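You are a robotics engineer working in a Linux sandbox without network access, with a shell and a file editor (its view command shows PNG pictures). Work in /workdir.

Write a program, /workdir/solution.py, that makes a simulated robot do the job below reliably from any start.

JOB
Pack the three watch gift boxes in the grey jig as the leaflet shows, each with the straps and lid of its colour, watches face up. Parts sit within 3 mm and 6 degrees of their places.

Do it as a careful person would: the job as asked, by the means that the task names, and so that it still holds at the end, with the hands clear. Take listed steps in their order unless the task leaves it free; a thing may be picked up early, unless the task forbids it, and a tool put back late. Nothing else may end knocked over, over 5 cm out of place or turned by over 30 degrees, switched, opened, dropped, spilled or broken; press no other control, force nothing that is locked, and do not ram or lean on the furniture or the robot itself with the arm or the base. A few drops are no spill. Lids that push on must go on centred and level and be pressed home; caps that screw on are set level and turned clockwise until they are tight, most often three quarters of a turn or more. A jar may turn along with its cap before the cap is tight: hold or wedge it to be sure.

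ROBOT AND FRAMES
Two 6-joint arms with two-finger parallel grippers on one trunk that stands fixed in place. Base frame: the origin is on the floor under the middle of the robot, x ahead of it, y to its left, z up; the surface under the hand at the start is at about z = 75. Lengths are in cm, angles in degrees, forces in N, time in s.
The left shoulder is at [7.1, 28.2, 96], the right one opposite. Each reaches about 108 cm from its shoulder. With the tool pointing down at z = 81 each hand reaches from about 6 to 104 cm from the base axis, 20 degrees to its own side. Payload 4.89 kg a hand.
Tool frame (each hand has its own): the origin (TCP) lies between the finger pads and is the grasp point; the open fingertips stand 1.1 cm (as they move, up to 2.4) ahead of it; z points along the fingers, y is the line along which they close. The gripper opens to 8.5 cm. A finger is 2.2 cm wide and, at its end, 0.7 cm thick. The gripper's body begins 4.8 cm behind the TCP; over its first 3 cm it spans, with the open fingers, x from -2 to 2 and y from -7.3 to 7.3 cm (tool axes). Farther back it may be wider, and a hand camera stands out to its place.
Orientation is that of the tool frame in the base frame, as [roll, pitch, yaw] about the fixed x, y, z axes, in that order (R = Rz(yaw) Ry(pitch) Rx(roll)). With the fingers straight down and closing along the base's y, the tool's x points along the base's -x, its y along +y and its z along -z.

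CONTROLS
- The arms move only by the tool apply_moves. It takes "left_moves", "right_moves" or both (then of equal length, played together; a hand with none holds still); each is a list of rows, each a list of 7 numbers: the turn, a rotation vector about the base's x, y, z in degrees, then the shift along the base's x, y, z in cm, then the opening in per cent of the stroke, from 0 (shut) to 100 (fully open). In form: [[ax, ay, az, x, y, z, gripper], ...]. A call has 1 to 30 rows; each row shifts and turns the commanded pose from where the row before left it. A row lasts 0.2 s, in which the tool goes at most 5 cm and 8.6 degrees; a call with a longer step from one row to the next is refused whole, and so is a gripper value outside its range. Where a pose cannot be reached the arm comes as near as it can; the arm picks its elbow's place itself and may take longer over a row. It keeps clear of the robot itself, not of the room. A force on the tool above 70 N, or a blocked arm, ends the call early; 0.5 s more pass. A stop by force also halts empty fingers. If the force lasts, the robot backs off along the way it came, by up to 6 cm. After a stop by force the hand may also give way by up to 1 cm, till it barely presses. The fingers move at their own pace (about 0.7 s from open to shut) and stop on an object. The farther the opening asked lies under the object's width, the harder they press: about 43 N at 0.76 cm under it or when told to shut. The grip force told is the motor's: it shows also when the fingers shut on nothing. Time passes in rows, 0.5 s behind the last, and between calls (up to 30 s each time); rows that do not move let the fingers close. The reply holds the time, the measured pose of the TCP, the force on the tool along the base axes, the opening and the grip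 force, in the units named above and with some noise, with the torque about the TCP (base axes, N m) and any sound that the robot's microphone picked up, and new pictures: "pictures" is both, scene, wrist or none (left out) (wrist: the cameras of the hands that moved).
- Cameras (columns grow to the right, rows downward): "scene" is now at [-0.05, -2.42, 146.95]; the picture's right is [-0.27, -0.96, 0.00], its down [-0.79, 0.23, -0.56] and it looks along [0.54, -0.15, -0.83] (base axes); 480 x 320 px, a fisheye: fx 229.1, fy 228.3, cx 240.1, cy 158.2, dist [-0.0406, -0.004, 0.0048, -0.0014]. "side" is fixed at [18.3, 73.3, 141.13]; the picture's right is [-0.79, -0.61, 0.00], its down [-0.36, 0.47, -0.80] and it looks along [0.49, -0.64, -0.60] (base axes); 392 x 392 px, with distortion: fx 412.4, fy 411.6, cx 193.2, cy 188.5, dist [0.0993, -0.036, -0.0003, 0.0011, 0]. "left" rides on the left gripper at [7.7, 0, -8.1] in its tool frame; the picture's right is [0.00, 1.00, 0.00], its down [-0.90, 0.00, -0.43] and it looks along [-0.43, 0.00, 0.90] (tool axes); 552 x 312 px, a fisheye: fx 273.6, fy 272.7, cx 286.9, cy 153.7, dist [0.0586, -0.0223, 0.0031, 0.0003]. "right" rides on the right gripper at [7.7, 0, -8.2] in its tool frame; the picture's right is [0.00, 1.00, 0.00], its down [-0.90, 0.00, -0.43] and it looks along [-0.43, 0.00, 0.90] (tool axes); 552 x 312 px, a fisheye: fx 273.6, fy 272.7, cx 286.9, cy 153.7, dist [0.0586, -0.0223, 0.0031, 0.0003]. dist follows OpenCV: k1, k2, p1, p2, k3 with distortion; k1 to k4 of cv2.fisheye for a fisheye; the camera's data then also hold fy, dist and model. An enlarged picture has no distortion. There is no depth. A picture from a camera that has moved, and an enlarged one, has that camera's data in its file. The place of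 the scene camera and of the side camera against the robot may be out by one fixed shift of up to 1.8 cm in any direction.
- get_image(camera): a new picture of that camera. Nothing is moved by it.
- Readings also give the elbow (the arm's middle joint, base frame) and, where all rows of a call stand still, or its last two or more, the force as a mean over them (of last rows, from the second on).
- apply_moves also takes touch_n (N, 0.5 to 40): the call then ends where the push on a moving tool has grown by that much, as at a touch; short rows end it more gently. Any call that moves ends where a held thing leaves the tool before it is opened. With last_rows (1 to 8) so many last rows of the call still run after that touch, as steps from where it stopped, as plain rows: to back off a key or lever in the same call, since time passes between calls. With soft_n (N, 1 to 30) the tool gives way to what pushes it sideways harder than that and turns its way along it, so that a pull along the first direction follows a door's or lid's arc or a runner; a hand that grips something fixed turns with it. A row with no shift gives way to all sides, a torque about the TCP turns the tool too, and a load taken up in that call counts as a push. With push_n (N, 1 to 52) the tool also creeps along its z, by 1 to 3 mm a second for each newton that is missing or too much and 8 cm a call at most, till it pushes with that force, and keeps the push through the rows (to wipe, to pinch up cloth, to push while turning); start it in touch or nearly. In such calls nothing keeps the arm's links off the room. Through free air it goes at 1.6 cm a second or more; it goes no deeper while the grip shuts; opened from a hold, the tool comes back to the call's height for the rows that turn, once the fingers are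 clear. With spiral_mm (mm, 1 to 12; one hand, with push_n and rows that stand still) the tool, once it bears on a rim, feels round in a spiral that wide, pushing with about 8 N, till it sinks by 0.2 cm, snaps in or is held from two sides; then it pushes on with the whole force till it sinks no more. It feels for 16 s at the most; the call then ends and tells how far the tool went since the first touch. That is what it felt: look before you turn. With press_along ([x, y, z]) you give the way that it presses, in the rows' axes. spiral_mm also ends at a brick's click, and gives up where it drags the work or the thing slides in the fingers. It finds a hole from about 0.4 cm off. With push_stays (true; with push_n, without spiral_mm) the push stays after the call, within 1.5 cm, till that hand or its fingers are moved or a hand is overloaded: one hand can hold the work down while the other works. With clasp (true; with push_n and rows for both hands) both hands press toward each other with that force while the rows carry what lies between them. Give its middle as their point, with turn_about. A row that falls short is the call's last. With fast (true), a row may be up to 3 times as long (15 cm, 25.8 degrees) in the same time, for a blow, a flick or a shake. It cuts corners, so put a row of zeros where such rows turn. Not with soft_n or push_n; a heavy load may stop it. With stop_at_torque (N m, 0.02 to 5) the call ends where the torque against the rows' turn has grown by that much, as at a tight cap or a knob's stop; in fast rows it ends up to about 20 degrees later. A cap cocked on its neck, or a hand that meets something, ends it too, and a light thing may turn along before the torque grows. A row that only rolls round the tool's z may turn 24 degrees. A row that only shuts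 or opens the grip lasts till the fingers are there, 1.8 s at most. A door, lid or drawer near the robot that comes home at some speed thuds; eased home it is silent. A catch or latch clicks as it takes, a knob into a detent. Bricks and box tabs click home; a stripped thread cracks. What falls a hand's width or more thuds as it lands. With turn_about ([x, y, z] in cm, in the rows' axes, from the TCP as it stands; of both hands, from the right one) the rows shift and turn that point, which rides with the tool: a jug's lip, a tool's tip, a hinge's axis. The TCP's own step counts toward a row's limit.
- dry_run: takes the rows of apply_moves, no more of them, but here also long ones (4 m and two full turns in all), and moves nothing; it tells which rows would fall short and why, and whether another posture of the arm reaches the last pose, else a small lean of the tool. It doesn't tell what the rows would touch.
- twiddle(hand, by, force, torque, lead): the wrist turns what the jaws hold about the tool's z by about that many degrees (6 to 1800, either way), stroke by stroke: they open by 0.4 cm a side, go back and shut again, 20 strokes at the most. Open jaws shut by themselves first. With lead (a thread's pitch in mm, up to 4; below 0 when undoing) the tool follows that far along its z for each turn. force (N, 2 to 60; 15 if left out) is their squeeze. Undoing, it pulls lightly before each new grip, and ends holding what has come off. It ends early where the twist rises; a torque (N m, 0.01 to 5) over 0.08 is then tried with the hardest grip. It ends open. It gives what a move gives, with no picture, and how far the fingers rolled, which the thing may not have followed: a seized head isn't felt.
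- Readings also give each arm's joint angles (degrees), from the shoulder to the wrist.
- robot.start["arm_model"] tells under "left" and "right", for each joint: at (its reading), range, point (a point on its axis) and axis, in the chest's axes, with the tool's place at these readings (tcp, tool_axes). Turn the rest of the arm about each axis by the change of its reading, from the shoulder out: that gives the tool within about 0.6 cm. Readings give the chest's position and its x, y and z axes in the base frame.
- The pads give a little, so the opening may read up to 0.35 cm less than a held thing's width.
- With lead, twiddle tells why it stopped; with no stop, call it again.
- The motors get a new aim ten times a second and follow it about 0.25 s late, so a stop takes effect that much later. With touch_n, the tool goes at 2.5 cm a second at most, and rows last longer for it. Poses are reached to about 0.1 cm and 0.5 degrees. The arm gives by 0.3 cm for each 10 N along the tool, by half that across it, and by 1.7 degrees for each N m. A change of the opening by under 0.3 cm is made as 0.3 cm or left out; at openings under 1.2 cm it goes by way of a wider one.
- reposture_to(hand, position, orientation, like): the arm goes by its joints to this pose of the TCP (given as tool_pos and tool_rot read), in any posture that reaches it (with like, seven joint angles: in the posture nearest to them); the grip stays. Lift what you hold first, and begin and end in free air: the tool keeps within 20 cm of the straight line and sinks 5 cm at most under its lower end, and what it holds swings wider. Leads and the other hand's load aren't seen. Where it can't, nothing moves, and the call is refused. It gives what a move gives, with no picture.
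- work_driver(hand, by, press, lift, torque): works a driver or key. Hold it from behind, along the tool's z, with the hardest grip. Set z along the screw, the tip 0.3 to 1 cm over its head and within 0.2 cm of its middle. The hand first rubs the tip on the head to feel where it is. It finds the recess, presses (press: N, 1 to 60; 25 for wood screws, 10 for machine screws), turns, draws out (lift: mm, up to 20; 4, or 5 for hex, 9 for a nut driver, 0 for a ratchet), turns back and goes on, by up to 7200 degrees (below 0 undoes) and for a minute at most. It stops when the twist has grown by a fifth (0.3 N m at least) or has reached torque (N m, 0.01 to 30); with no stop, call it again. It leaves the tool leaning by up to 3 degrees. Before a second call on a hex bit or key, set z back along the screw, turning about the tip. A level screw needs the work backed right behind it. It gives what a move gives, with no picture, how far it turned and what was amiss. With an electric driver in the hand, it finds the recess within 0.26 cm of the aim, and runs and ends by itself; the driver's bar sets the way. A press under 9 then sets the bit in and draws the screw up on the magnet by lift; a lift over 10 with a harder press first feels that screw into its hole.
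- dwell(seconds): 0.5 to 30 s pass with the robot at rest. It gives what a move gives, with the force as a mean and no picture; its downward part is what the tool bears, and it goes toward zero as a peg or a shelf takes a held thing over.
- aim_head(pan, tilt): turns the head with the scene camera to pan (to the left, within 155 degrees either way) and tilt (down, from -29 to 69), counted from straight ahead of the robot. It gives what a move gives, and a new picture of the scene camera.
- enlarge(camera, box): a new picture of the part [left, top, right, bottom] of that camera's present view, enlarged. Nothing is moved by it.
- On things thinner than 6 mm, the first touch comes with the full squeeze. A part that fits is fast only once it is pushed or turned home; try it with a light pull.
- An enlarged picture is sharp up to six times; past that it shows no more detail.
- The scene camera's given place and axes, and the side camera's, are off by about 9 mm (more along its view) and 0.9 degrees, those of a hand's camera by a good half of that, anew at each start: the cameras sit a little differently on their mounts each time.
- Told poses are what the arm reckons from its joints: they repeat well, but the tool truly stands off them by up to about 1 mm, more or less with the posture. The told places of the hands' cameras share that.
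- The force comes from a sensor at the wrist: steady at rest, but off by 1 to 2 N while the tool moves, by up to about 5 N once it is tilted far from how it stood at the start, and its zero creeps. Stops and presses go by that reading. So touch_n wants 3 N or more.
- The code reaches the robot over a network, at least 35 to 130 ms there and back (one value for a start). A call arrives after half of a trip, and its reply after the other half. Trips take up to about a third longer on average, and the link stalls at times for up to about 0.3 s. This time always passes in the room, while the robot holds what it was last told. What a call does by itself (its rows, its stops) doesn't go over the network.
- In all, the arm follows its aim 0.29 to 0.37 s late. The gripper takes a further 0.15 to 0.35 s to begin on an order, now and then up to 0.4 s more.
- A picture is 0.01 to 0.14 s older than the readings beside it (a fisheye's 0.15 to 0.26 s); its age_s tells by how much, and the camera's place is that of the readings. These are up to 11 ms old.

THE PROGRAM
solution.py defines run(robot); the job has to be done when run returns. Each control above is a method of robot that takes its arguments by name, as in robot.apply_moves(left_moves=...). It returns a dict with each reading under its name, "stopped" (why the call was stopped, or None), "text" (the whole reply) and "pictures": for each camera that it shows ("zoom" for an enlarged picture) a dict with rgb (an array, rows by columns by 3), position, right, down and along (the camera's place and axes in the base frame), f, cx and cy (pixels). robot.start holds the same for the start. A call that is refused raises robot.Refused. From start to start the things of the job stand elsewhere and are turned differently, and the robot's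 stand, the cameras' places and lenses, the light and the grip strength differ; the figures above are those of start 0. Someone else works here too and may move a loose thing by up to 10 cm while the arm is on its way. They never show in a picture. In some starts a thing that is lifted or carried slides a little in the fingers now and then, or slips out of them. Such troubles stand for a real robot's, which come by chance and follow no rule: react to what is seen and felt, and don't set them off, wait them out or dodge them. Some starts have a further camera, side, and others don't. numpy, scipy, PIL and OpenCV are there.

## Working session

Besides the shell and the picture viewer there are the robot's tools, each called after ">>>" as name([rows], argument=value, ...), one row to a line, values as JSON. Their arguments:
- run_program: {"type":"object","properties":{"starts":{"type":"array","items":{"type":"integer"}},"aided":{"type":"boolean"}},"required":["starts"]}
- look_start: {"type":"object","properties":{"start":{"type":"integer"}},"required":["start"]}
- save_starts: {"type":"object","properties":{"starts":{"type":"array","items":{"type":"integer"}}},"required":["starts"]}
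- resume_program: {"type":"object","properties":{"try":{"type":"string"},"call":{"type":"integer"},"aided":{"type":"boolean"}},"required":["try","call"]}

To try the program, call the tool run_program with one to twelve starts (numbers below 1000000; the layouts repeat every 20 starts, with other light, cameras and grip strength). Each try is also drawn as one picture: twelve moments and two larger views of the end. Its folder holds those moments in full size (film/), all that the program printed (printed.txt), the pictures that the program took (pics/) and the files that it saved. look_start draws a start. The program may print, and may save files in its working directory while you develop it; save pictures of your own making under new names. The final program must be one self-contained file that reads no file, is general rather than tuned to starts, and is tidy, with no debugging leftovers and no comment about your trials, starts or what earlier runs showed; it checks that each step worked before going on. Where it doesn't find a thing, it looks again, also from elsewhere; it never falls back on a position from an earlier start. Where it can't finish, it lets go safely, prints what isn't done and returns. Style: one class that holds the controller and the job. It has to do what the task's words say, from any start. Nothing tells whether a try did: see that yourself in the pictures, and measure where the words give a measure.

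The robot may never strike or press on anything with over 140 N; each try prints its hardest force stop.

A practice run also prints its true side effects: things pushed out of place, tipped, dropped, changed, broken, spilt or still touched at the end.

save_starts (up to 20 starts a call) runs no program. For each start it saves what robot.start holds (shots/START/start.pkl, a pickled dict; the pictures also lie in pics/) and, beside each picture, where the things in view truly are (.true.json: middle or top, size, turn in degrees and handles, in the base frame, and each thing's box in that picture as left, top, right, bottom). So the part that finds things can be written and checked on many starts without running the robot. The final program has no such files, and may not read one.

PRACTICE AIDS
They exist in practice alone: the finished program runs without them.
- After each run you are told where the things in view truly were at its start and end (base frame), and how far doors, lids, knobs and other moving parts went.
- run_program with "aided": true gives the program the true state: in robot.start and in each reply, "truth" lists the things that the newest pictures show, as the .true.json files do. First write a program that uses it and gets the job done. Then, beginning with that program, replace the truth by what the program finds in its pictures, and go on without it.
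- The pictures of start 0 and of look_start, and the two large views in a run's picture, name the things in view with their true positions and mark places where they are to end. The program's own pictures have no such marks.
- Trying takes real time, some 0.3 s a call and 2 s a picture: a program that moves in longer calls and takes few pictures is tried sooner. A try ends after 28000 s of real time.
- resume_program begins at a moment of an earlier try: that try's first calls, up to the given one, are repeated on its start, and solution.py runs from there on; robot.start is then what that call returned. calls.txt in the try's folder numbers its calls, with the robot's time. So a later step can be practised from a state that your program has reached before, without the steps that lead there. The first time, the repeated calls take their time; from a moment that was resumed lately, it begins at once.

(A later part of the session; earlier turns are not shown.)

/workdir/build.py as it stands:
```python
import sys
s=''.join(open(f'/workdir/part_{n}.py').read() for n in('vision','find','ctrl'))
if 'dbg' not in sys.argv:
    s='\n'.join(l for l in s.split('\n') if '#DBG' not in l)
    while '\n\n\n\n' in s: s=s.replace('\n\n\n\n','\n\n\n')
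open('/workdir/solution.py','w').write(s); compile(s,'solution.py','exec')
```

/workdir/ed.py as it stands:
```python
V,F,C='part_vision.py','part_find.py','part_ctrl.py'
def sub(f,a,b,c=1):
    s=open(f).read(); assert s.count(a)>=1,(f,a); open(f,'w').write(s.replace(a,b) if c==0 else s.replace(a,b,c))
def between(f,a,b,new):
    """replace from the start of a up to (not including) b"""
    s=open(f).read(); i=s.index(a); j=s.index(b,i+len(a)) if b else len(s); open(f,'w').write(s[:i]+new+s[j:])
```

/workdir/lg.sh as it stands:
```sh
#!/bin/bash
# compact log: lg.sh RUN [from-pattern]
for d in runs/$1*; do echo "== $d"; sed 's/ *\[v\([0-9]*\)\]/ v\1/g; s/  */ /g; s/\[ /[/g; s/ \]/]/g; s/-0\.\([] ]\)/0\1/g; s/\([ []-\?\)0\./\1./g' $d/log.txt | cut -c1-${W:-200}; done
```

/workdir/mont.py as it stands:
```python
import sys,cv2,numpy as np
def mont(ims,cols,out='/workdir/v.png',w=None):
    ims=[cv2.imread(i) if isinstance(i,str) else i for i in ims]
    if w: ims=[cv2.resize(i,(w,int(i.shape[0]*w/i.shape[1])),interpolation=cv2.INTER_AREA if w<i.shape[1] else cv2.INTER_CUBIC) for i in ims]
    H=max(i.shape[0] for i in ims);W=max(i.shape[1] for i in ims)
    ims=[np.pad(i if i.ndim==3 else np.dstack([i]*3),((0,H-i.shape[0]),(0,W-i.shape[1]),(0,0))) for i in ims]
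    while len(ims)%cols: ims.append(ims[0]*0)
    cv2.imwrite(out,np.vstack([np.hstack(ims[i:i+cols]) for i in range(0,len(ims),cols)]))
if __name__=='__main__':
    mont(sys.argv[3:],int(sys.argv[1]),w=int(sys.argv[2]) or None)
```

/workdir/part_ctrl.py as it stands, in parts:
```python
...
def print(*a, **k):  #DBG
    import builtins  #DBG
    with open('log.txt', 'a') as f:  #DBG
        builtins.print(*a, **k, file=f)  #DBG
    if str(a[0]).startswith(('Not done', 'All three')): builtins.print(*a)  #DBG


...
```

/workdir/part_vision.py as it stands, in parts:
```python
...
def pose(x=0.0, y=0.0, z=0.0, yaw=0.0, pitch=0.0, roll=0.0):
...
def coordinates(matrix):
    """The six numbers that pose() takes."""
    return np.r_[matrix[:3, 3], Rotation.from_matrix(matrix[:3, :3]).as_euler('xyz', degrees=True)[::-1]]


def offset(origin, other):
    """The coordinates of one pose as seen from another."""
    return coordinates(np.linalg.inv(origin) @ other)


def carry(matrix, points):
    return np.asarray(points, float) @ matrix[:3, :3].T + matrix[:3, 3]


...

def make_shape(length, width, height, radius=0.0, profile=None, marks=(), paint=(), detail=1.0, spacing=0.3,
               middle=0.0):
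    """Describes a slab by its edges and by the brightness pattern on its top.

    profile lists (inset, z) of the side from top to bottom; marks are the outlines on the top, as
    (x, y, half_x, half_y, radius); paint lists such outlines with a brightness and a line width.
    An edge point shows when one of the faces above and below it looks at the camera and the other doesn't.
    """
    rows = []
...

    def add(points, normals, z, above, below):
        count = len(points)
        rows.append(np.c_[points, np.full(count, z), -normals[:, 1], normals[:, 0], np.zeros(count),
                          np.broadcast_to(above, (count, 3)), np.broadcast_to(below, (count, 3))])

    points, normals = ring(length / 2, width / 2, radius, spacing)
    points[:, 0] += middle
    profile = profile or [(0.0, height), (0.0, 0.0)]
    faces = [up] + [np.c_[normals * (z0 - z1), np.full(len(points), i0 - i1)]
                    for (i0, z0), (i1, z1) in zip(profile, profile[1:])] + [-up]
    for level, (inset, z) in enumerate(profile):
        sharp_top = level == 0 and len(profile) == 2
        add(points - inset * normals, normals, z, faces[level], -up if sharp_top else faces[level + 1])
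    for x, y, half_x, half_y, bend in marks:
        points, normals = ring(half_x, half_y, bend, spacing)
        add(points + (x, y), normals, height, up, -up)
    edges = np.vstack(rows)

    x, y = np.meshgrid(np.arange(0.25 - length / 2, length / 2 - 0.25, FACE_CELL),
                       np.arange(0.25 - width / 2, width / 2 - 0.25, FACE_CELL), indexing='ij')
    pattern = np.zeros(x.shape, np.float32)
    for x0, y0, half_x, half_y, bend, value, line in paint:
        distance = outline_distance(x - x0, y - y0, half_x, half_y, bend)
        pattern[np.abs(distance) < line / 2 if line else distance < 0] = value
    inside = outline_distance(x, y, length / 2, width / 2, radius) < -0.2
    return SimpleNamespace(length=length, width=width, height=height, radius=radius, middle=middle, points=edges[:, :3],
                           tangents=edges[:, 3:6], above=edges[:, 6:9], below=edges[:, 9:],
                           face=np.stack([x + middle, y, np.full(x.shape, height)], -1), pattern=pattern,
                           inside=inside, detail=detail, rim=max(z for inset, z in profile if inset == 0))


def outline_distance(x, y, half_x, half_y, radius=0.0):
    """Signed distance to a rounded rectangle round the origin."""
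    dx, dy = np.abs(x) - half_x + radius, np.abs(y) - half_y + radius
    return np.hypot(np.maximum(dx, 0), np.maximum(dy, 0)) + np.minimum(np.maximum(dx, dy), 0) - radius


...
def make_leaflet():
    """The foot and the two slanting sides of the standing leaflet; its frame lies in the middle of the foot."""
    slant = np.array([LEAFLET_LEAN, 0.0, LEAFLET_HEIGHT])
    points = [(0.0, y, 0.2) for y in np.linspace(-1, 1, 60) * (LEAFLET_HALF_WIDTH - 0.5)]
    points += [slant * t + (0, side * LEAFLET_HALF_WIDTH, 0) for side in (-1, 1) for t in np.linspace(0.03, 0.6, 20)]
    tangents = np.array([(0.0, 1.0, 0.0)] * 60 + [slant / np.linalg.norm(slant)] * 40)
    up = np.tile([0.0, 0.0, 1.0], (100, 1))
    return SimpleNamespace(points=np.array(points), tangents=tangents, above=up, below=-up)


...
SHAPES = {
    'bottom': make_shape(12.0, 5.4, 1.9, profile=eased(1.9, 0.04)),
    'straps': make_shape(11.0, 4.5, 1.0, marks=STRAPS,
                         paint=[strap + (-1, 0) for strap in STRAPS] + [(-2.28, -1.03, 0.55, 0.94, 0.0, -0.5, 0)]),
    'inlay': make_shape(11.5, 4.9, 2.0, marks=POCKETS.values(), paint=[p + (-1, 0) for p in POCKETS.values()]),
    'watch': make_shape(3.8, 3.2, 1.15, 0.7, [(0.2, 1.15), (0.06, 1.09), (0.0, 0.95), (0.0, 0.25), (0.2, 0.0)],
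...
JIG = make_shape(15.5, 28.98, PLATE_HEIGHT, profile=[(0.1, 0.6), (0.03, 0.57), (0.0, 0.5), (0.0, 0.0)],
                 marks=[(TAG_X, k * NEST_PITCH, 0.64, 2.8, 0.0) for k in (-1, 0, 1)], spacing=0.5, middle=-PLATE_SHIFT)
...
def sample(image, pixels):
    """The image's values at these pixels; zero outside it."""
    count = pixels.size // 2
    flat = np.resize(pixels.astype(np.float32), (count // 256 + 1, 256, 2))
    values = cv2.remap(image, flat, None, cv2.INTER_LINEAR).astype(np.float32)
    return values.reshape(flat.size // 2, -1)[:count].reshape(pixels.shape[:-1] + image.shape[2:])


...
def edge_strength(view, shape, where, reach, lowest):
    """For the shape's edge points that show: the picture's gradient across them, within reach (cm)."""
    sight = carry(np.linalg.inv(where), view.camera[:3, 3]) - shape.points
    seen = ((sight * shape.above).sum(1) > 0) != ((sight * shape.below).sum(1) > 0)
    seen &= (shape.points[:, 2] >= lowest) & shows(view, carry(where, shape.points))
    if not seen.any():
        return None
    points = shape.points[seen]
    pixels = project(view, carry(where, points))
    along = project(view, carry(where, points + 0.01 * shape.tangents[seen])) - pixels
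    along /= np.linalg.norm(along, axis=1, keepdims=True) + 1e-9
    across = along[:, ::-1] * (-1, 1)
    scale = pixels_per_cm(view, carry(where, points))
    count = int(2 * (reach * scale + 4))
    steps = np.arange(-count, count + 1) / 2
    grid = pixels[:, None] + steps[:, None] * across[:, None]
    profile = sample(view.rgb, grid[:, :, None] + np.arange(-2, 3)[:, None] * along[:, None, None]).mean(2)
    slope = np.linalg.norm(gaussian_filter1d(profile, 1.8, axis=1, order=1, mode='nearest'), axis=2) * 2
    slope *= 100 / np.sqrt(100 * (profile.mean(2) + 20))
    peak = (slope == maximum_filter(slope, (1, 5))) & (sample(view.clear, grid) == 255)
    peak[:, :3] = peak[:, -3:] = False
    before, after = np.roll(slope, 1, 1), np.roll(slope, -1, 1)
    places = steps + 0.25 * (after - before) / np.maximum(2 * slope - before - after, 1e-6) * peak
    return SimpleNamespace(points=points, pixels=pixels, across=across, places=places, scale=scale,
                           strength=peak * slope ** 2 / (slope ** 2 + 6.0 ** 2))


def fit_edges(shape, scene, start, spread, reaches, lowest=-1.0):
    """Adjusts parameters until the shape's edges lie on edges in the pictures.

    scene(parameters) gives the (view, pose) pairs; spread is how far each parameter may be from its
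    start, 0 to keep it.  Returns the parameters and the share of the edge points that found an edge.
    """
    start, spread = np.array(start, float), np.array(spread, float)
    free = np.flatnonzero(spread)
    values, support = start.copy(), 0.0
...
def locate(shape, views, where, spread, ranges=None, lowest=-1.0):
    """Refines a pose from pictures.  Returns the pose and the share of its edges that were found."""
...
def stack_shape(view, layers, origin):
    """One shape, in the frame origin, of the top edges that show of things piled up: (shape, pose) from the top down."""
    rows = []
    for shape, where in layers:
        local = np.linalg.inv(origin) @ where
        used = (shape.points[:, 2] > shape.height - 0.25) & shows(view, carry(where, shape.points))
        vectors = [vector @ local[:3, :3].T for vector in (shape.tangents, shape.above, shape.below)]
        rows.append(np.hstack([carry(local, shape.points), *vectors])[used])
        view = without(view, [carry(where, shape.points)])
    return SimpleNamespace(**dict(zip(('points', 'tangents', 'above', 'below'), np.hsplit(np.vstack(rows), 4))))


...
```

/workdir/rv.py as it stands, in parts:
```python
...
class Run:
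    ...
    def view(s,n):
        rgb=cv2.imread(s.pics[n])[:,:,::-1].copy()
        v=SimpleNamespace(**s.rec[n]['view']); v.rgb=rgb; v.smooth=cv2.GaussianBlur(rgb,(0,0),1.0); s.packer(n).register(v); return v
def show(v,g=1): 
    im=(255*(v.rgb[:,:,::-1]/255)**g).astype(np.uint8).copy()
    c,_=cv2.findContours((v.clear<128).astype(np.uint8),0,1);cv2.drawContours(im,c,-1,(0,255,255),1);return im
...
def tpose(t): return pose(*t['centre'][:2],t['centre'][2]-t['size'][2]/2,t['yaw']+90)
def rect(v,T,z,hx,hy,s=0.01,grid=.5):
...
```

View /workdir/v.png

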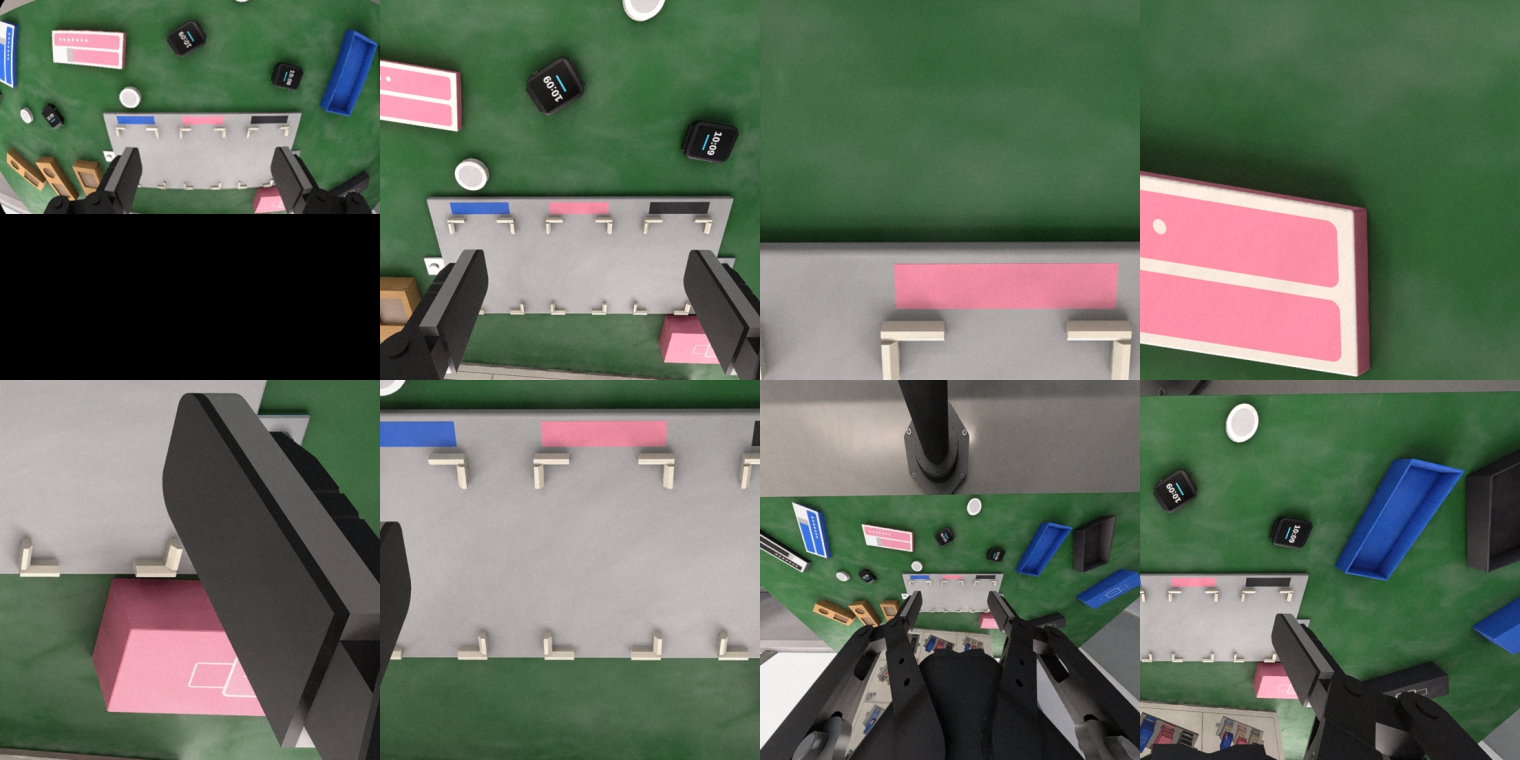

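```bash
cd /workdir
W=150 ./lg.sh 014_start109 | sed -n 1,24p;  W=150 ./lg.sh 014_start5 | sed -n 7,20p; grep -n "'bottom': make" old/part_vision*.py
```

```text
== runs/014_start109
 v1 v2 v3 v4 v5 v6 v7 v8 v9 v10 v11 v12fixtures [67.9 10.8 75. . . .] [86.3 4.7 75. -8. . .]
 v13 v14 v15 v16 v17 v18calibration right [.29 -.13 -.87 .5 .31 .14 -.42 -.72 -.03] .82 [67.53 10.08 75.01 -.03 . .]
gain [1.0277778 .9967948 .97630334]
 v19 v20 v21 v22 v23 v24calibration left [-.55 -.43 .33 0 -.44 .29 -.43 -.67 0] .89 [67.52 10.13 74.96 0 . .]
gain [.979442 1.0079745 1.0135136]
leaflet [86. 5.4 75. -7.2 . .] 18 lidblu(64,56) inl(75,-11) inl(75,-21) strpin(49,-5) lidpin(78,27) lidbla(80,44) strblu(48,-23) wat(49,8) wat(53,21) 
bottom black 111.0
 v25 seen left [51.58 43.41 74.99 30.74] .81 .7 grasp (0, 0, 0) 6.5 -.5
 v26 v27 grip 5.37 4.6 [-.07 .05 -2.77 .04 0 .1] .46 [.0, .2, .3]
 v28 held [-.03 .08 -.14] .65 slid [-.01 .09 -.13 -.25 -.38 -.49] .82 4.7
 base [-.02 0 .01] .88 [-.02 0 .01]
 down [.07 -.01 -.13 -.22 .12 -.09] short 0 False [-.3, .5, 2.9] 5.1
 v29 inspect [.26 .1 -.52 -.04 .07 .12] .96 .7
bottom black 163.2
 v30 seen left [68.01 19.53 75.04 -.04 .54 .12] .96 .7 grasp (0, 0, 0) 6.5 13.5
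 v31 moved [.06 .22 0 .14] .72
 v32 seen left [67.97 19.74 75.03 -.03 .09 .53] .96 .7 grasp (0, 0, 0) 6.5 13.5
 v33 moved [.06 -.25 0 -.07] .65
 v34 seen left [67.98 19.72 75.02 -.03 .36 .37] .96 .7 grasp (0, 0, 0) 6.5 13.5
 v35 v36 grip 5.37 5.1 [.24 .21 -2.78 -.59 -.34 .18] .61 [-.2, -4.3, 1.8]
 v37 held [0 .05 .57] .69 slid [-.01 .01 .04 .43 .57 -1.18] .84 5.7
 base [.02 -.02 -.03] .93 [.02 -.02 -.03]
 down [.02 .04 -.18 -.12 -.17 -.11] short 0 False [.5, .7, 1.4] 5.4
leaflet [98.2 -6.5 75. 1.8 . .] 17 lidpin(80,17) inl(74,-47) lidblu(98,24) lidbla(82,37) strblu(61,-41) cha(89,-25) strbla(63,-53) botpin(60,44) strpi
bottom black 111.1
 v25 seen left [59.65 24.91 74.99 16.92] .58 .69 grasp (0, 0, 0) 6.5 -.6
 v26 v27 grip 5.32 12.9 [-.01 -.16 -2.81 .19 .1 .2] .45 [-.5, 1.3, .6]
 v28 held [.02 . .78] .42 slid [.96 .05 -.51 -.12 .14 -.08] .91 12.8
 base [-.02 .01 -.01] .91 [-.02 .01 -.01]
 down [. 0 -.02 .24 .43 -.08] short 0 False [.7, -.5, 1.9] 12.6
 v29 inspect [-.81 .01 -.13 .73 -1.27 .71] .73 .68
bottom black 164.8
 v30 seen left [76.82 4.58 75.51 -.41 -.49 -.52] .73 .68 grasp (0, 0, 0) 6.5 13.5
 v31 v32 grip 5.32 11.5 [.05 -.01 -2.81 -.6 -.09 -.12] .67 [-.2, 1.2, .6]
 v33 held [-.02 .02 -.12] .59 slid [.17 .02 -.03 .3 1.53 .02] .8 10.9
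 base [-.04 -.03 -.02] .9 [-.04 -.03 -.02]
 down [.06 -.02 -.14 -.13 -.06 -.09] short 0 False [.0, .7, 1.5] 11.5
146:    'bottom': make_shape(12.0, 5.4, 1.9, marks=[(0.0, 0.0, 5.85, 2.55, 0.0)]),
```

```bash
cd /workdir && grep -n "bottom\|v[0-9]*\]   grip\|inspect" runs/014_start109/log.txt | head -40 | cut -c1-90 | tr '\n' ';' | sed 's/  */ /g' | cut -c1-1500; cat > t1.py <<'E'
from rv import *
r=Run('014_start109'); r5=Run('014_start5')
mont([show(r.view(n),.6) for n in (25,27,28,29)]+[show(r5.view(n),.6) for n in (27,28)],3)
E
python3 t1.py
```

```text
7:bottom black 111.0;9: [v26] [v27] grip 5.37 4.6 [-0.07 0.05 -2.77 0.04 -0. 0.1 ] 0.46 [0.0, 0.2, 0;13: [v29] inspect [ 0.26 0.1 -0.52 -0.04 0.07 0.12] 0.96 0.7;14:bottom black 163.2;20: [v35] [v36] grip 5.37 5.1 [ 0.24 0.21 -2.78 -0.59 -0.34 0.18] 0.61 [-0.2, -4.3;24: [v38] inspect [-0.21 0. -0.21 0.3 2.44 0.33] 0.95 0.7;25:bottom black 191.2;31: [v44] [v45] grip 5.44 5.7 [ 0.15 0.18 -2.83 -1.9 -0.22 -0.2 ] 0.71 [0.7, -0.6,;35: [v47] inspect [-0.4 -0.19 -0.17 0.68 2.34 -0.06] 0.92 0.69;36:bottom black 216.8;38: [v49] [v50] grip 5.41 5.1 [ 0.45 0.23 -2.82 -1.38 0.23 0.21] 0.57 [0.6, -0.3,;42: [v52] inspect [-0.49 0.1 -0.25 0.7 2.52 0.11] 0.97 0.7;43:bottom black 235.3;45: [v54] [v55] grip 5.44 6.8 [ 0.38 0.16 -2.78 -2.73 -0.06 0.22] 0.82 [0.5, -0.5,;49: [v57] inspect [-0.87 -0.04 0.06 0.09 -0.84 -0.65] 0.74 0.7;50:bottom black 255.1;52: [v59] [v60] grip 5.37 5.0 [ 0.01 0.19 -2.84 -1.34 0.09 0.15] 0.55 [0.1, 0.4, ;56: [v62] inspect [-0.22 -0.05 -0.06 0.01 -0.22 0.03] 0.93 0.7;57:bottom pink 275.9;59: [v64] [v65] grip 5.37 5.8 [-0.02 0.04 -2.9 -0.16 -0.1 -0.1 ] 0.54 [0.0, -0.2,;63: [v67] inspect [ 0.08 -0.07 -0.07 0.1 -0.1 -0. ] 0.92 0.69;64:bottom blue 301.7;68: [v71] [v72] grip 5.37 5.8 [ 0.03 0.17 -2.71 -179.54 0.2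 0.2 ] 0.48;72: [v74] inspect [ 0.44 0.06 -0.47 0.08 0.14 0.09] 0.93 0.7;73:bottom blue 329.3;75: [v76] [v77] grip 5.37 5.8 [ 0.11 0.19 -2.82 -0.09 0.2 -0.03] 0.71 [-0.6, -2.3;79: [v79] inspect [-0.22 -0.02 -0.22 0.29 2.64 0.03] 0.92 0.7;80:bottom blue 347.9;82: [Traceback (most recent call last):
  File "/workdir/t1.py", line 1, in <module>
    from rv import *
  File "/workdir/rv.py", line 8, in <module>
    del print
        ^^^^^
NameError: name 'print' is not defined. Did you mean: 'ring'?
```

View /workdir/v.png

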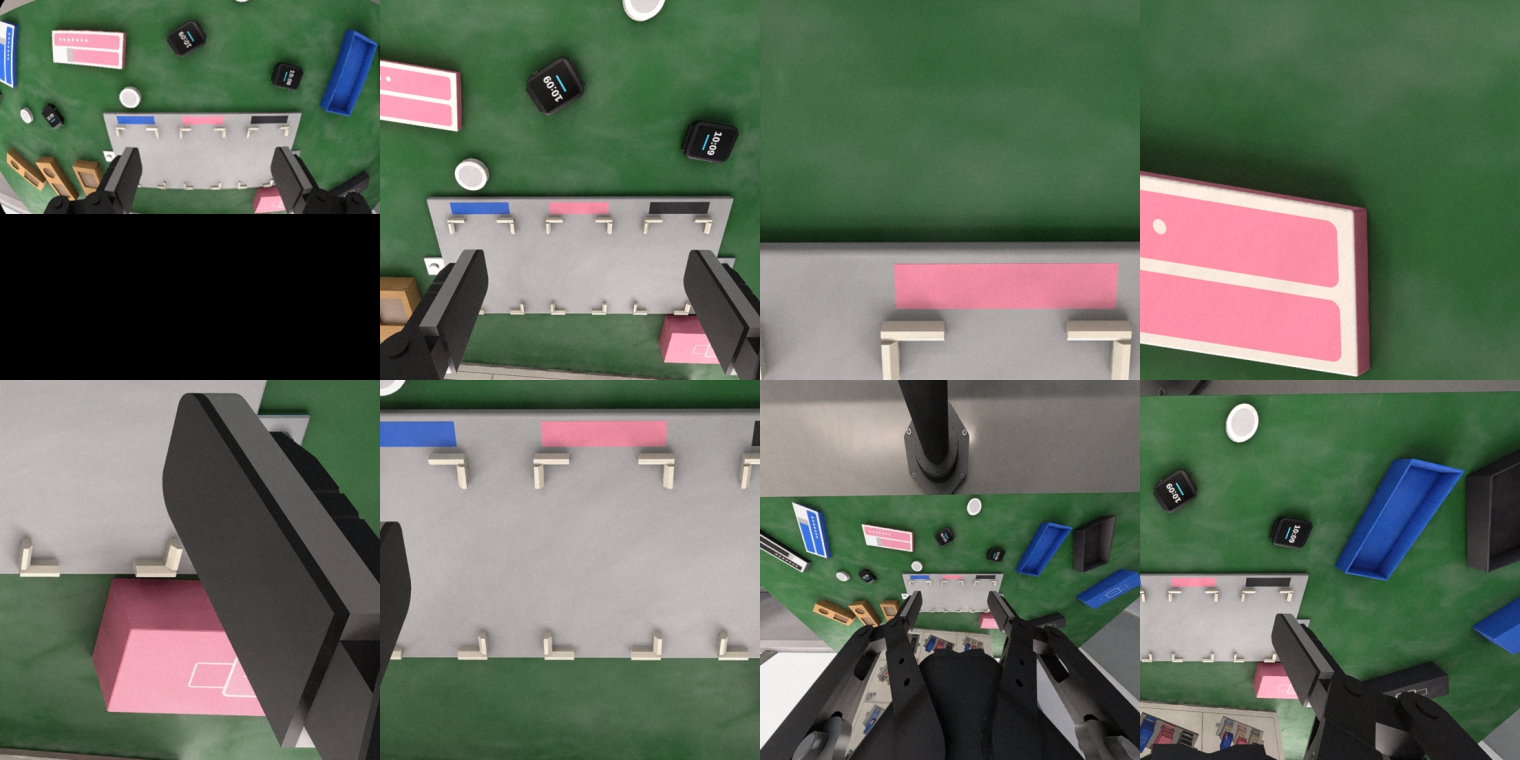

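```bash
cd /workdir && python3 build.py dbg && python3 t1.py
```

```text
(no output)
```

View /workdir/v.png

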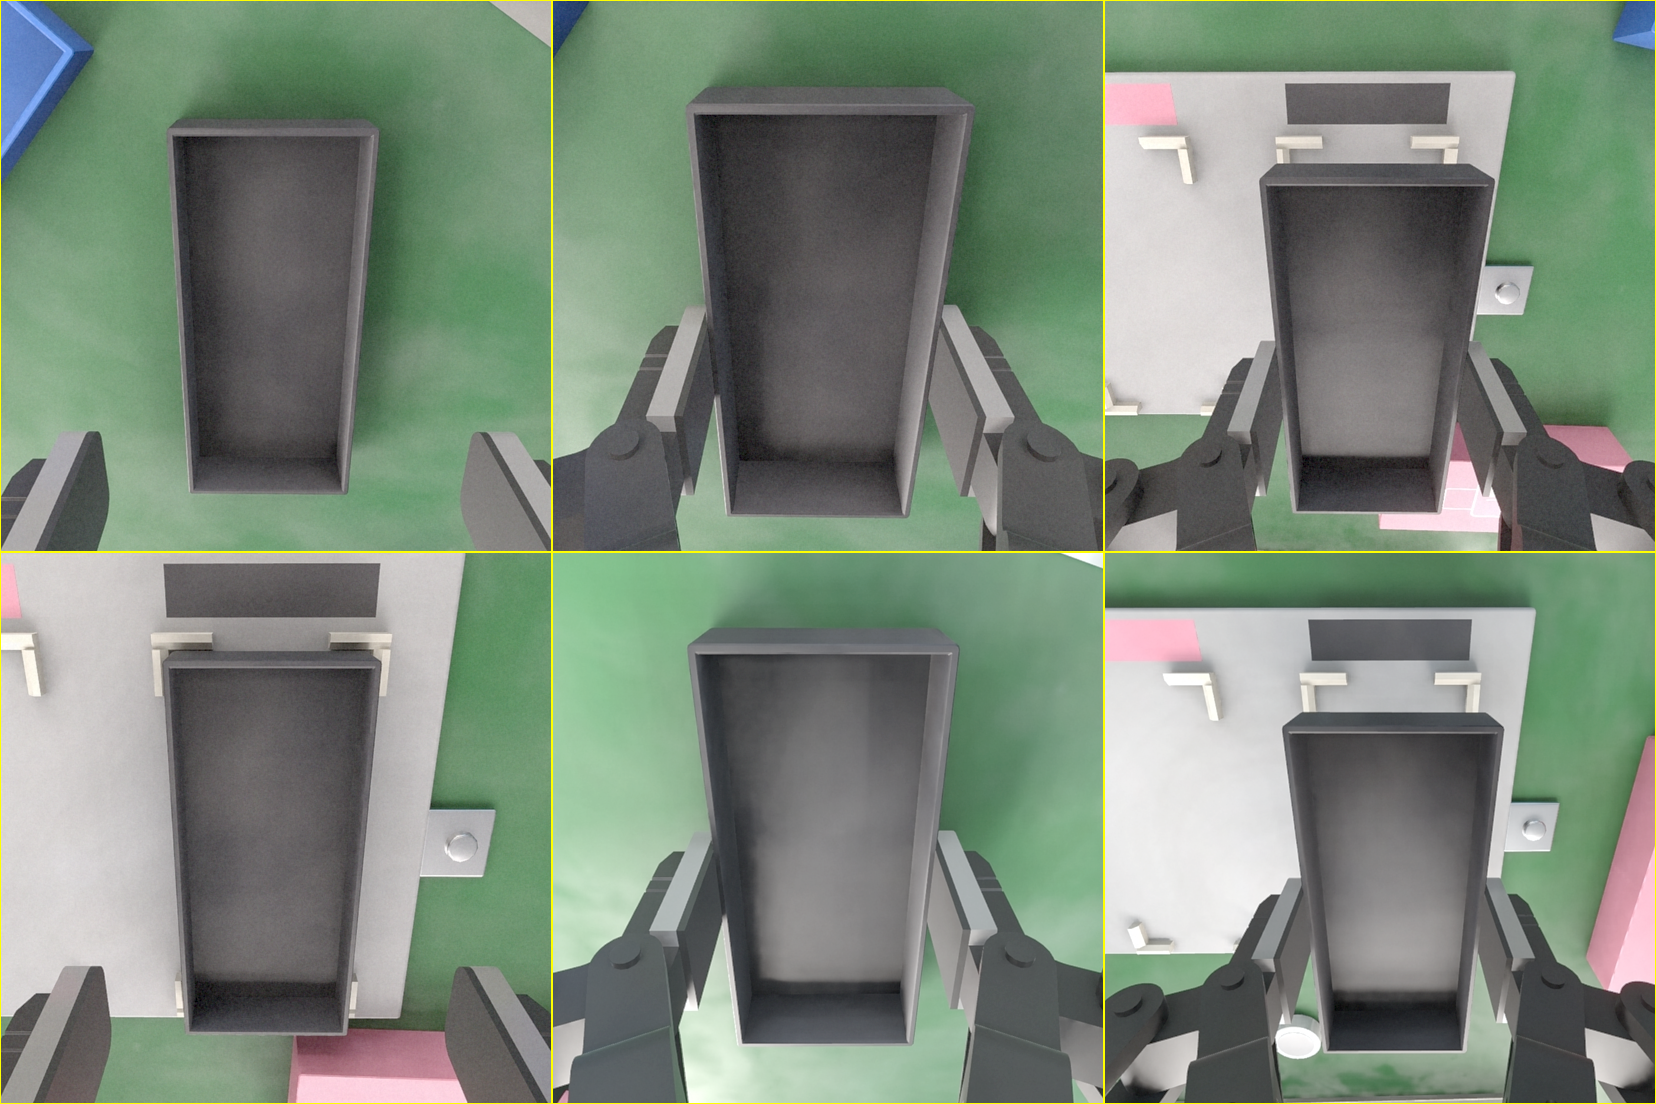

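```bash
cd /workdir && cat > t2.py <<'E'
from rv import *
from multiprocessing import Pool
def job(a):
    name,first=a
    r=Run(name); views=[r.view(n) for n in range(first,first+6)]; hand=views[0].name
    last=r.rec[-1]; jig=last['jig'][hand]; c0=last['correction'][hand]; out=[]
    for g in (1,1.6,2.2):
        vs=[SimpleNamespace(**{**vars(v),'rgb':(255*(v.rgb/255.)**g*(1 if g==1 else 1.5)).astype(np.float32)}) for v in views]
        def scene(p):
            return [(SimpleNamespace(**{**vars(v),'camera':v.told@c0@pose(*p[:6]),'f':v.f*(1+p[9]/100)}),jig@pose(p[6],p[7],0,p[8])@np.diag([1+p[10]/100,1+p[11]/100,1,1])) for v in vs]
        p,s=fit_edges(JIG,scene,np.zeros(12),np.ones(12),(0.08,0.05,0.04,0.03))
        out.append('%s f %.2f sx %.2f sy %.2f dz %.2f sup %.2f'%(g,p[9],p[10],p[11],p[2],s))
    return name+' '+hand+' | '+' | '.join(out)
if __name__=='__main__':
    with Pool(2) as P:
        for l in P.map(job,[(n,f) for n in ('014_start109','014_start3','014_start5') for f in (13,19)]): print(l)
E
export OMP_NUM_THREADS=1; time python3 t2.py
```

```text
014_start109 right | 1 f 0.65 sx 0.44 sy 0.19 dz -0.25 sup 0.85 | 1.6 f 0.63 sx 0.41 sy 0.18 dz -0.25 sup 0.88 | 2.2 f 0.59 sx 0.34 sy 0.15 dz -0.24 sup 0.88
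014_start109 left | 1 f 0.58 sx 0.03 sy 0.00 dz -0.14 sup 0.89 | 1.6 f 0.64 sx 0.06 sy 0.01 dz -0.15 sup 0.90 | 2.2 f 0.67 sx 0.06 sy -0.04 dz -0.16 sup 0.90
014_start3 right | 1 f 0.44 sx 0.01 sy 0.07 dz -0.11 sup 0.91 | 1.6 f 0.51 sx 0.06 sy 0.09 dz -0.13 sup 0.92 | 2.2 f 0.53 sx 0.06 sy 0.09 dz -0.13 sup 0.92
014_start3 left | 1 f 0.48 sx 0.16 sy 0.11 dz -0.15 sup 0.88 | 1.6 f 0.53 sx 0.20 sy 0.13 dz -0.16 sup 0.90 | 2.2 f 0.55 sx 0.21 sy 0.12 dz -0.17 sup 0.90
014_start5 right | 1 f 0.44 sx 0.45 sy 0.23 dz -0.19 sup 0.85 | 1.6 f 0.42 sx 0.41 sy 0.22 dz -0.18 sup 0.88 | 2.2 f 0.40 sx 0.33 sy 0.19 dz -0.18 sup 0.86
014_start5 left | 1 f 0.59 sx 0.35 sy 0.10 dz -0.21 sup 0.89 | 1.6 f 0.65 sx 0.40 sy 0.13 dz -0.22 sup 0.91 | 2.2 f 0.67 sx 0.40 sy 0.14 dz -0.23 sup 0.90
real	0m1.435s
user	0m2.037s
sys	0m0.236s
```

```bash
cd /workdir && cat > e1.py <<'E'
from ed import *
between(V,"    profile = sample(view.rgb, grid","def fit_edges",'''    profile = sample(view.rgb, grid[:, :, None] + np.arange(-2, 3)[:, None] * along[:, None, None]).mean(2)
    slope = np.linalg.norm(gaussian_filter1d(profile, 1.8, axis=1, order=1, mode='nearest'), axis=2) * 2
    peak = (slope == maximum_filter(slope, (1, 5))) & (sample(view.clear, grid) == 255)
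    peak[:, :4] = peak[:, -4:] = False
    before, after = np.roll(slope, 1, 1), np.roll(slope, -1, 1)
    places = steps + 0.25 * (after - before) / np.maximum(2 * slope - before - after, 1e-6) * peak
    strength = peak * slope ** 2 / (slope ** 2 + 0.36 * (profile.mean(2) + 20))
    level = np.log(profile + 8)
    change = np.roll(level, 4, 1) - np.roll(level, -4, 1)
    contrast = change.mean(2) ** 2 + 30 * change.var(2)
    strength *= contrast / (contrast + 0.3 * shape.bold[seen, None] + 1e-9)
    return SimpleNamespace(points=points, pixels=pixels, across=across, places=places, scale=scale, strength=strength)


''')
sub(V,'''    """For the shape's edge points that show: the picture's gradient across them, within reach (cm)."""''',
'''    """For the shape's edge points that show: the picture's edges across them, within reach (cm).

    A point of the outline asks for a change of material, not of shading alone.
    """''')
sub(V,"def add(points, normals, z, above, below):","def add(points, normals, z, above, below, bold):")
sub(V,"np.broadcast_to(below, (count, 3))])","np.broadcast_to(below, (count, 3)), np.full(count, bold)])")
sub(V,"-up if sharp_top else faces[level + 1])","-up if sharp_top else faces[level + 1], not sharp_top)")
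sub(V,"add(points + (x, y), normals, height, up, -up)","add(points + (x, y), normals, height, up, -up, False)")
sub(V,"below=edges[:, 9:],","below=edges[:, 9:12], bold=edges[:, 12],")
sub(V,"above=up, below=-up)","above=up, below=-up, bold=np.zeros(100))")
sub(V,"rows.append(np.hstack([carry(local, shape.points), *vectors])[used])","rows.append(np.c_[carry(local, shape.points), *vectors, shape.bold][used])")
sub(V,"""    return SimpleNamespace(**dict(zip(('points', 'tangents', 'above', 'below'), np.hsplit(np.vstack(rows), 4))))""",
"""    return edge_table(np.vstack(rows))""")
sub(V,"def make_shape(",'''def edge_table(rows, **more):
    return SimpleNamespace(points=rows[:, :3], tangents=rows[:, 3:6], above=rows[:, 6:9], below=rows[:, 9:12],
                           bold=rows[:, 12], **more)


def make_shape(''')
between(V,"    return SimpleNamespace(length=length","def outline_distance",'''    return edge_table(np.vstack(rows), length=length, width=width, height=height, radius=radius, middle=middle,
                      face=np.stack([x + middle, y, np.full(x.shape, height)], -1), pattern=pattern, inside=inside,
                      detail=detail, rim=max(z for inset, z in profile if inset == 0))


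''')
sub(V,"    edges = np.vstack(rows)\n","")
sub(V,"return SimpleNamespace(points=np.array(points), tangents=tangents, above=up, below=-up, bold=np.zeros(100))","return edge_table(np.c_[points, tangents, up, -up, np.zeros(100)])")
E
python3 e1.py && python3 build.py dbg && python3 t2.py && cat > t1.py <<'E'
from rv import *
r=Run('014_start109')
print(r.rec[29]['truth'][:2])
E
python3 t1.py
```

```text
014_start109 right | 1 f 0.37 sx 0.18 sy 0.06 dz -0.17 sup 0.77 | 1.6 f 0.25 sx 0.06 sy 0.00 dz -0.15 sup 0.81 | 2.2 f 0.13 sx -0.04 sy -0.05 dz -0.12 sup 0.79
014_start109 left | 1 f 0.34 sx -0.20 sy -0.10 dz -0.08 sup 0.79 | 1.6 f 0.29 sx -0.24 sy -0.18 dz -0.08 sup 0.83 | 2.2 f 0.26 sx -0.29 sy -0.21 dz -0.07 sup 0.82
014_start3 right | 1 f 0.23 sx -0.18 sy -0.01 dz -0.07 sup 0.79 | 1.6 f 0.22 sx -0.22 sy -0.04 dz -0.07 sup 0.84 | 2.2 f 0.19 sx -0.24 sy -0.06 dz -0.06 sup 0.84
014_start3 left | 1 f 0.26 sx -0.06 sy -0.00 dz -0.09 sup 0.77 | 1.6 f 0.24 sx -0.11 sy -0.04 dz -0.09 sup 0.81 | 2.2 f 0.30 sx -0.11 sy -0.11 dz -0.12 sup 0.81
014_start5 right | 1 f 0.18 sx 0.19 sy 0.10 dz -0.12 sup 0.76 | 1.6 f 0.08 sx 0.04 sy 0.02 dz -0.09 sup 0.78 | 2.2 f -0.08 sx -0.02 sy -0.05 dz -0.05 sup 0.74
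014_start5 left | 1 f 0.30 sx 0.07 sy -0.04 dz -0.12 sup 0.78 | 1.6 f 0.31 sx 0.02 sy -0.06 dz -0.13 sup 0.81 | 2.2 f 0.38 sx -0.03 sy -0.11 dz -0.14 sup 0.78
[{'name': 'black box bottom', 'centre': [67.5, 19.5, 76.5], 'size': [5.4, 12.0, 1.9], 'yaw': -90.0, 'tilt': 0, 'foot_top_z': [75.6, 77.5]}, {'name': 'black strap pack', 'centre': [52.6, -34.1, 75.5], 'size': [4.5, 11.0, 1.0], 'yaw': 130.0, 'tilt': 0, 'foot_top_z': [75.0, 76.0]}]
```

```bash
cd /workdir && cat >> rv.py <<'E'
def recal(r,fs=0):
    last=r.rec[-1]
    for first in (13,19):
        views=[r.view(n) for n in range(first,first+6)]; hand=views[0].name; jig=last['jig'][hand]; c0=last['correction'][hand]
        scene=lambda p:[(SimpleNamespace(**{**vars(v),'camera':v.told@c0@pose(*p[:6])}),jig@pose(p[6],p[7],0,p[8])) for v in views]
        p,s=fit_edges(JIG,scene,np.zeros(9),np.ones(9),(0.08,0.05,0.04,0.03))
        last['correction'][hand]=c0@pose(*p[:6]); last['jig'][hand]=jig@pose(p[6],p[7],0,p[8])
    return r
def kind_of(t):
    return next((k for k,w in dict(bottom='bottom',straps='strap',inlay='inlay',watch='smartwatch',charger='charger',lid='lid').items() if w in t['name']),None)
def true_pose(r,n,t):
    """truth in the arm's frame"""
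    j=r.rec[-1]['jig'][r.rec[n]['view']['name']]
    d=j[:3,3]-np.r_[np.round(j[:2,3]/2.5)*2.5,75]
    k=kind_of(t); T=tpose(t); T[2,3]=t['foot_top_z'][0]
    return pose(*d)@T
E
cat > t3.py <<'E'
from rv import *
from multiprocessing import Pool
def job(name):
    r=recal(Run(name)); out=[]
    for n in range(25,len(r)):
        if not r.rec[n]['truth']: continue
        v=r.view(n)
        for t in r.rec[n]['truth']:
            k=kind_of(t)
            if k is None or t['tilt']>0 or abs(t['foot_top_z'][0]-75)>.01: continue
            T=true_pose(r,n,t); loc=carry(np.linalg.inv(v.hand),T[:3,3])
            if np.hypot(*loc[:2])>1.2 or loc[2]<-14: continue
            sp=(.3,.3,.3,2*(k!='charger'),2,2)
            w,s=locate(SHAPES[k],[v],T,sp,(.3,.3,.3,1*(k!='charger'),0,0))
            G=pose(*T[:3,3],coordinates(v.hand)[3]); e=offset(G,w@np.linalg.inv(T)@G)
            out.append((k,int(np.digitize(-loc[2],[3.5,7])),name,n,s,*e))
    return out
if __name__=='__main__':
    with Pool(2) as P: R=sum(P.map(job,sys.argv[1:] or ['014_start109','014_start3','014_start5']),[])
    for k in SHAPES:
        for c in range(3):
            A=np.array([o[4:] for o in R if o[:2]==(k,c)])
            if len(A): print(k,c,len(A),'sup %.2f'%np.median(A[:,0]),'med',np.median(A[:,1:],0),'sd',A[:,1:].std(0),'max',abs(A[:,1:]).max(0))
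E
time python3 t3.py
```

```text
bottom 0 6 sup 0.68 med [-0.   -0.03 -0.08  0.05 -0.08  0.05] sd [0.03 0.05 0.09 0.27 0.21 0.18] max [0.04 0.09 0.31 0.55 0.45 0.49]
bottom 1 7 sup 0.85 med [-0.01 -0.05  0.   -0.11  0.01  0.02] sd [0.13 0.06 0.13 0.19 0.16 0.06] max [0.34 0.12 0.37 0.37 0.4  0.12]
bottom 2 7 sup 0.88 med [-0.03 -0.03 -0.03 -0.03  0.05  0.14] sd [0.04 0.02 0.06 0.2  0.33 0.06] max [0.08 0.06 0.11 0.37 0.86 0.23]
straps 0 3 sup 0.90 med [ 0.06  0.01 -0.12  0.03 -0.49  0.19] sd [0.04 0.04 0.01 0.26 0.07 0.06] max [0.08 0.07 0.14 0.52 0.52 0.24]
straps 1 3 sup 0.92 med [ 0.01 -0.02 -0.06 -0.09 -0.11  0.07] sd [0.06 0.03 0.   0.3  0.1  0.05] max [0.11 0.04 0.07 0.38 0.17 0.16]
straps 2 3 sup 0.93 med [ 0.02 -0.02 -0.06 -0.05  0.05  0.1 ] sd [0.06 0.03 0.01 0.3  0.14 0.08] max [0.1  0.04 0.06 0.38 0.22 0.2 ]
inlay 0 3 sup 0.84 med [-0.01  0.   -0.08  0.16 -0.19  0.07] sd [0.03 0.03 0.01 0.25 0.05 0.13] max [0.04 0.05 0.1  0.33 0.25 0.18]
inlay 1 3 sup 0.89 med [ 0.   -0.01 -0.03  0.02  0.18 -0.07] sd [0.03 0.01 0.02 0.27 0.04 0.07] max [0.04 0.02 0.03 0.37 0.23 0.19]
inlay 2 3 sup 0.87 med [-0.01  0.    0.01 -0.    0.32 -0.09] sd [0.02 0.01 0.01 0.28 0.08 0.04] max [0.05 0.01 0.02 0.37 0.39 0.13]
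watch 0 15 sup 0.71 med [-0.   -0.01 -0.03  0.11 -0.81 -0.07] sd [0.04 0.03 0.03 0.28 0.22 0.15] max [0.11 0.08 0.06 0.51 0.89 0.35]
watch 1 15 sup 0.63 med [ 0.1  -0.04 -0.15 -0.   -1.71 -0.3 ] sd [0.04 0.05 0.03 0.3  0.25 0.24] max [0.16 0.1  0.17 0.54 1.86 0.49]
watch 2 16 sup 0.58 med [ 0.09 -0.05 -0.19 -0.11 -1.69 -0.33] sd [0.08 0.05 0.11 0.36 0.7  0.29] max [0.16 0.1  0.26 0.68 1.98 0.98]
real	0m8.438s
user	0m15.496s
sys	0m0.885s
```

```bash
cd /workdir && cat > t1.py <<'E'
from rv import *
r=recal(Run('014_start109')); ims=[]
for n in (120,122,147,149):
    v=r.view(n)
    t=min((t for t in r.rec[n]['truth'] if kind_of(t)=='watch'),key=lambda t:np.linalg.norm(t['centre'][:2]-v.hand[:2,3]))
    T=true_pose(r,n,t); w,s=locate(SHAPES['watch'],[v],T,(.3,.3,0,2,0,0),(.3,.3,0,1,0,0))
    ims.append(rect(v,w,1.15,3.2,2.1,0.006,0.5)[:,:])
mont(ims,4,w=480)
E
python3 t1.py
```

```text
(no output)
```

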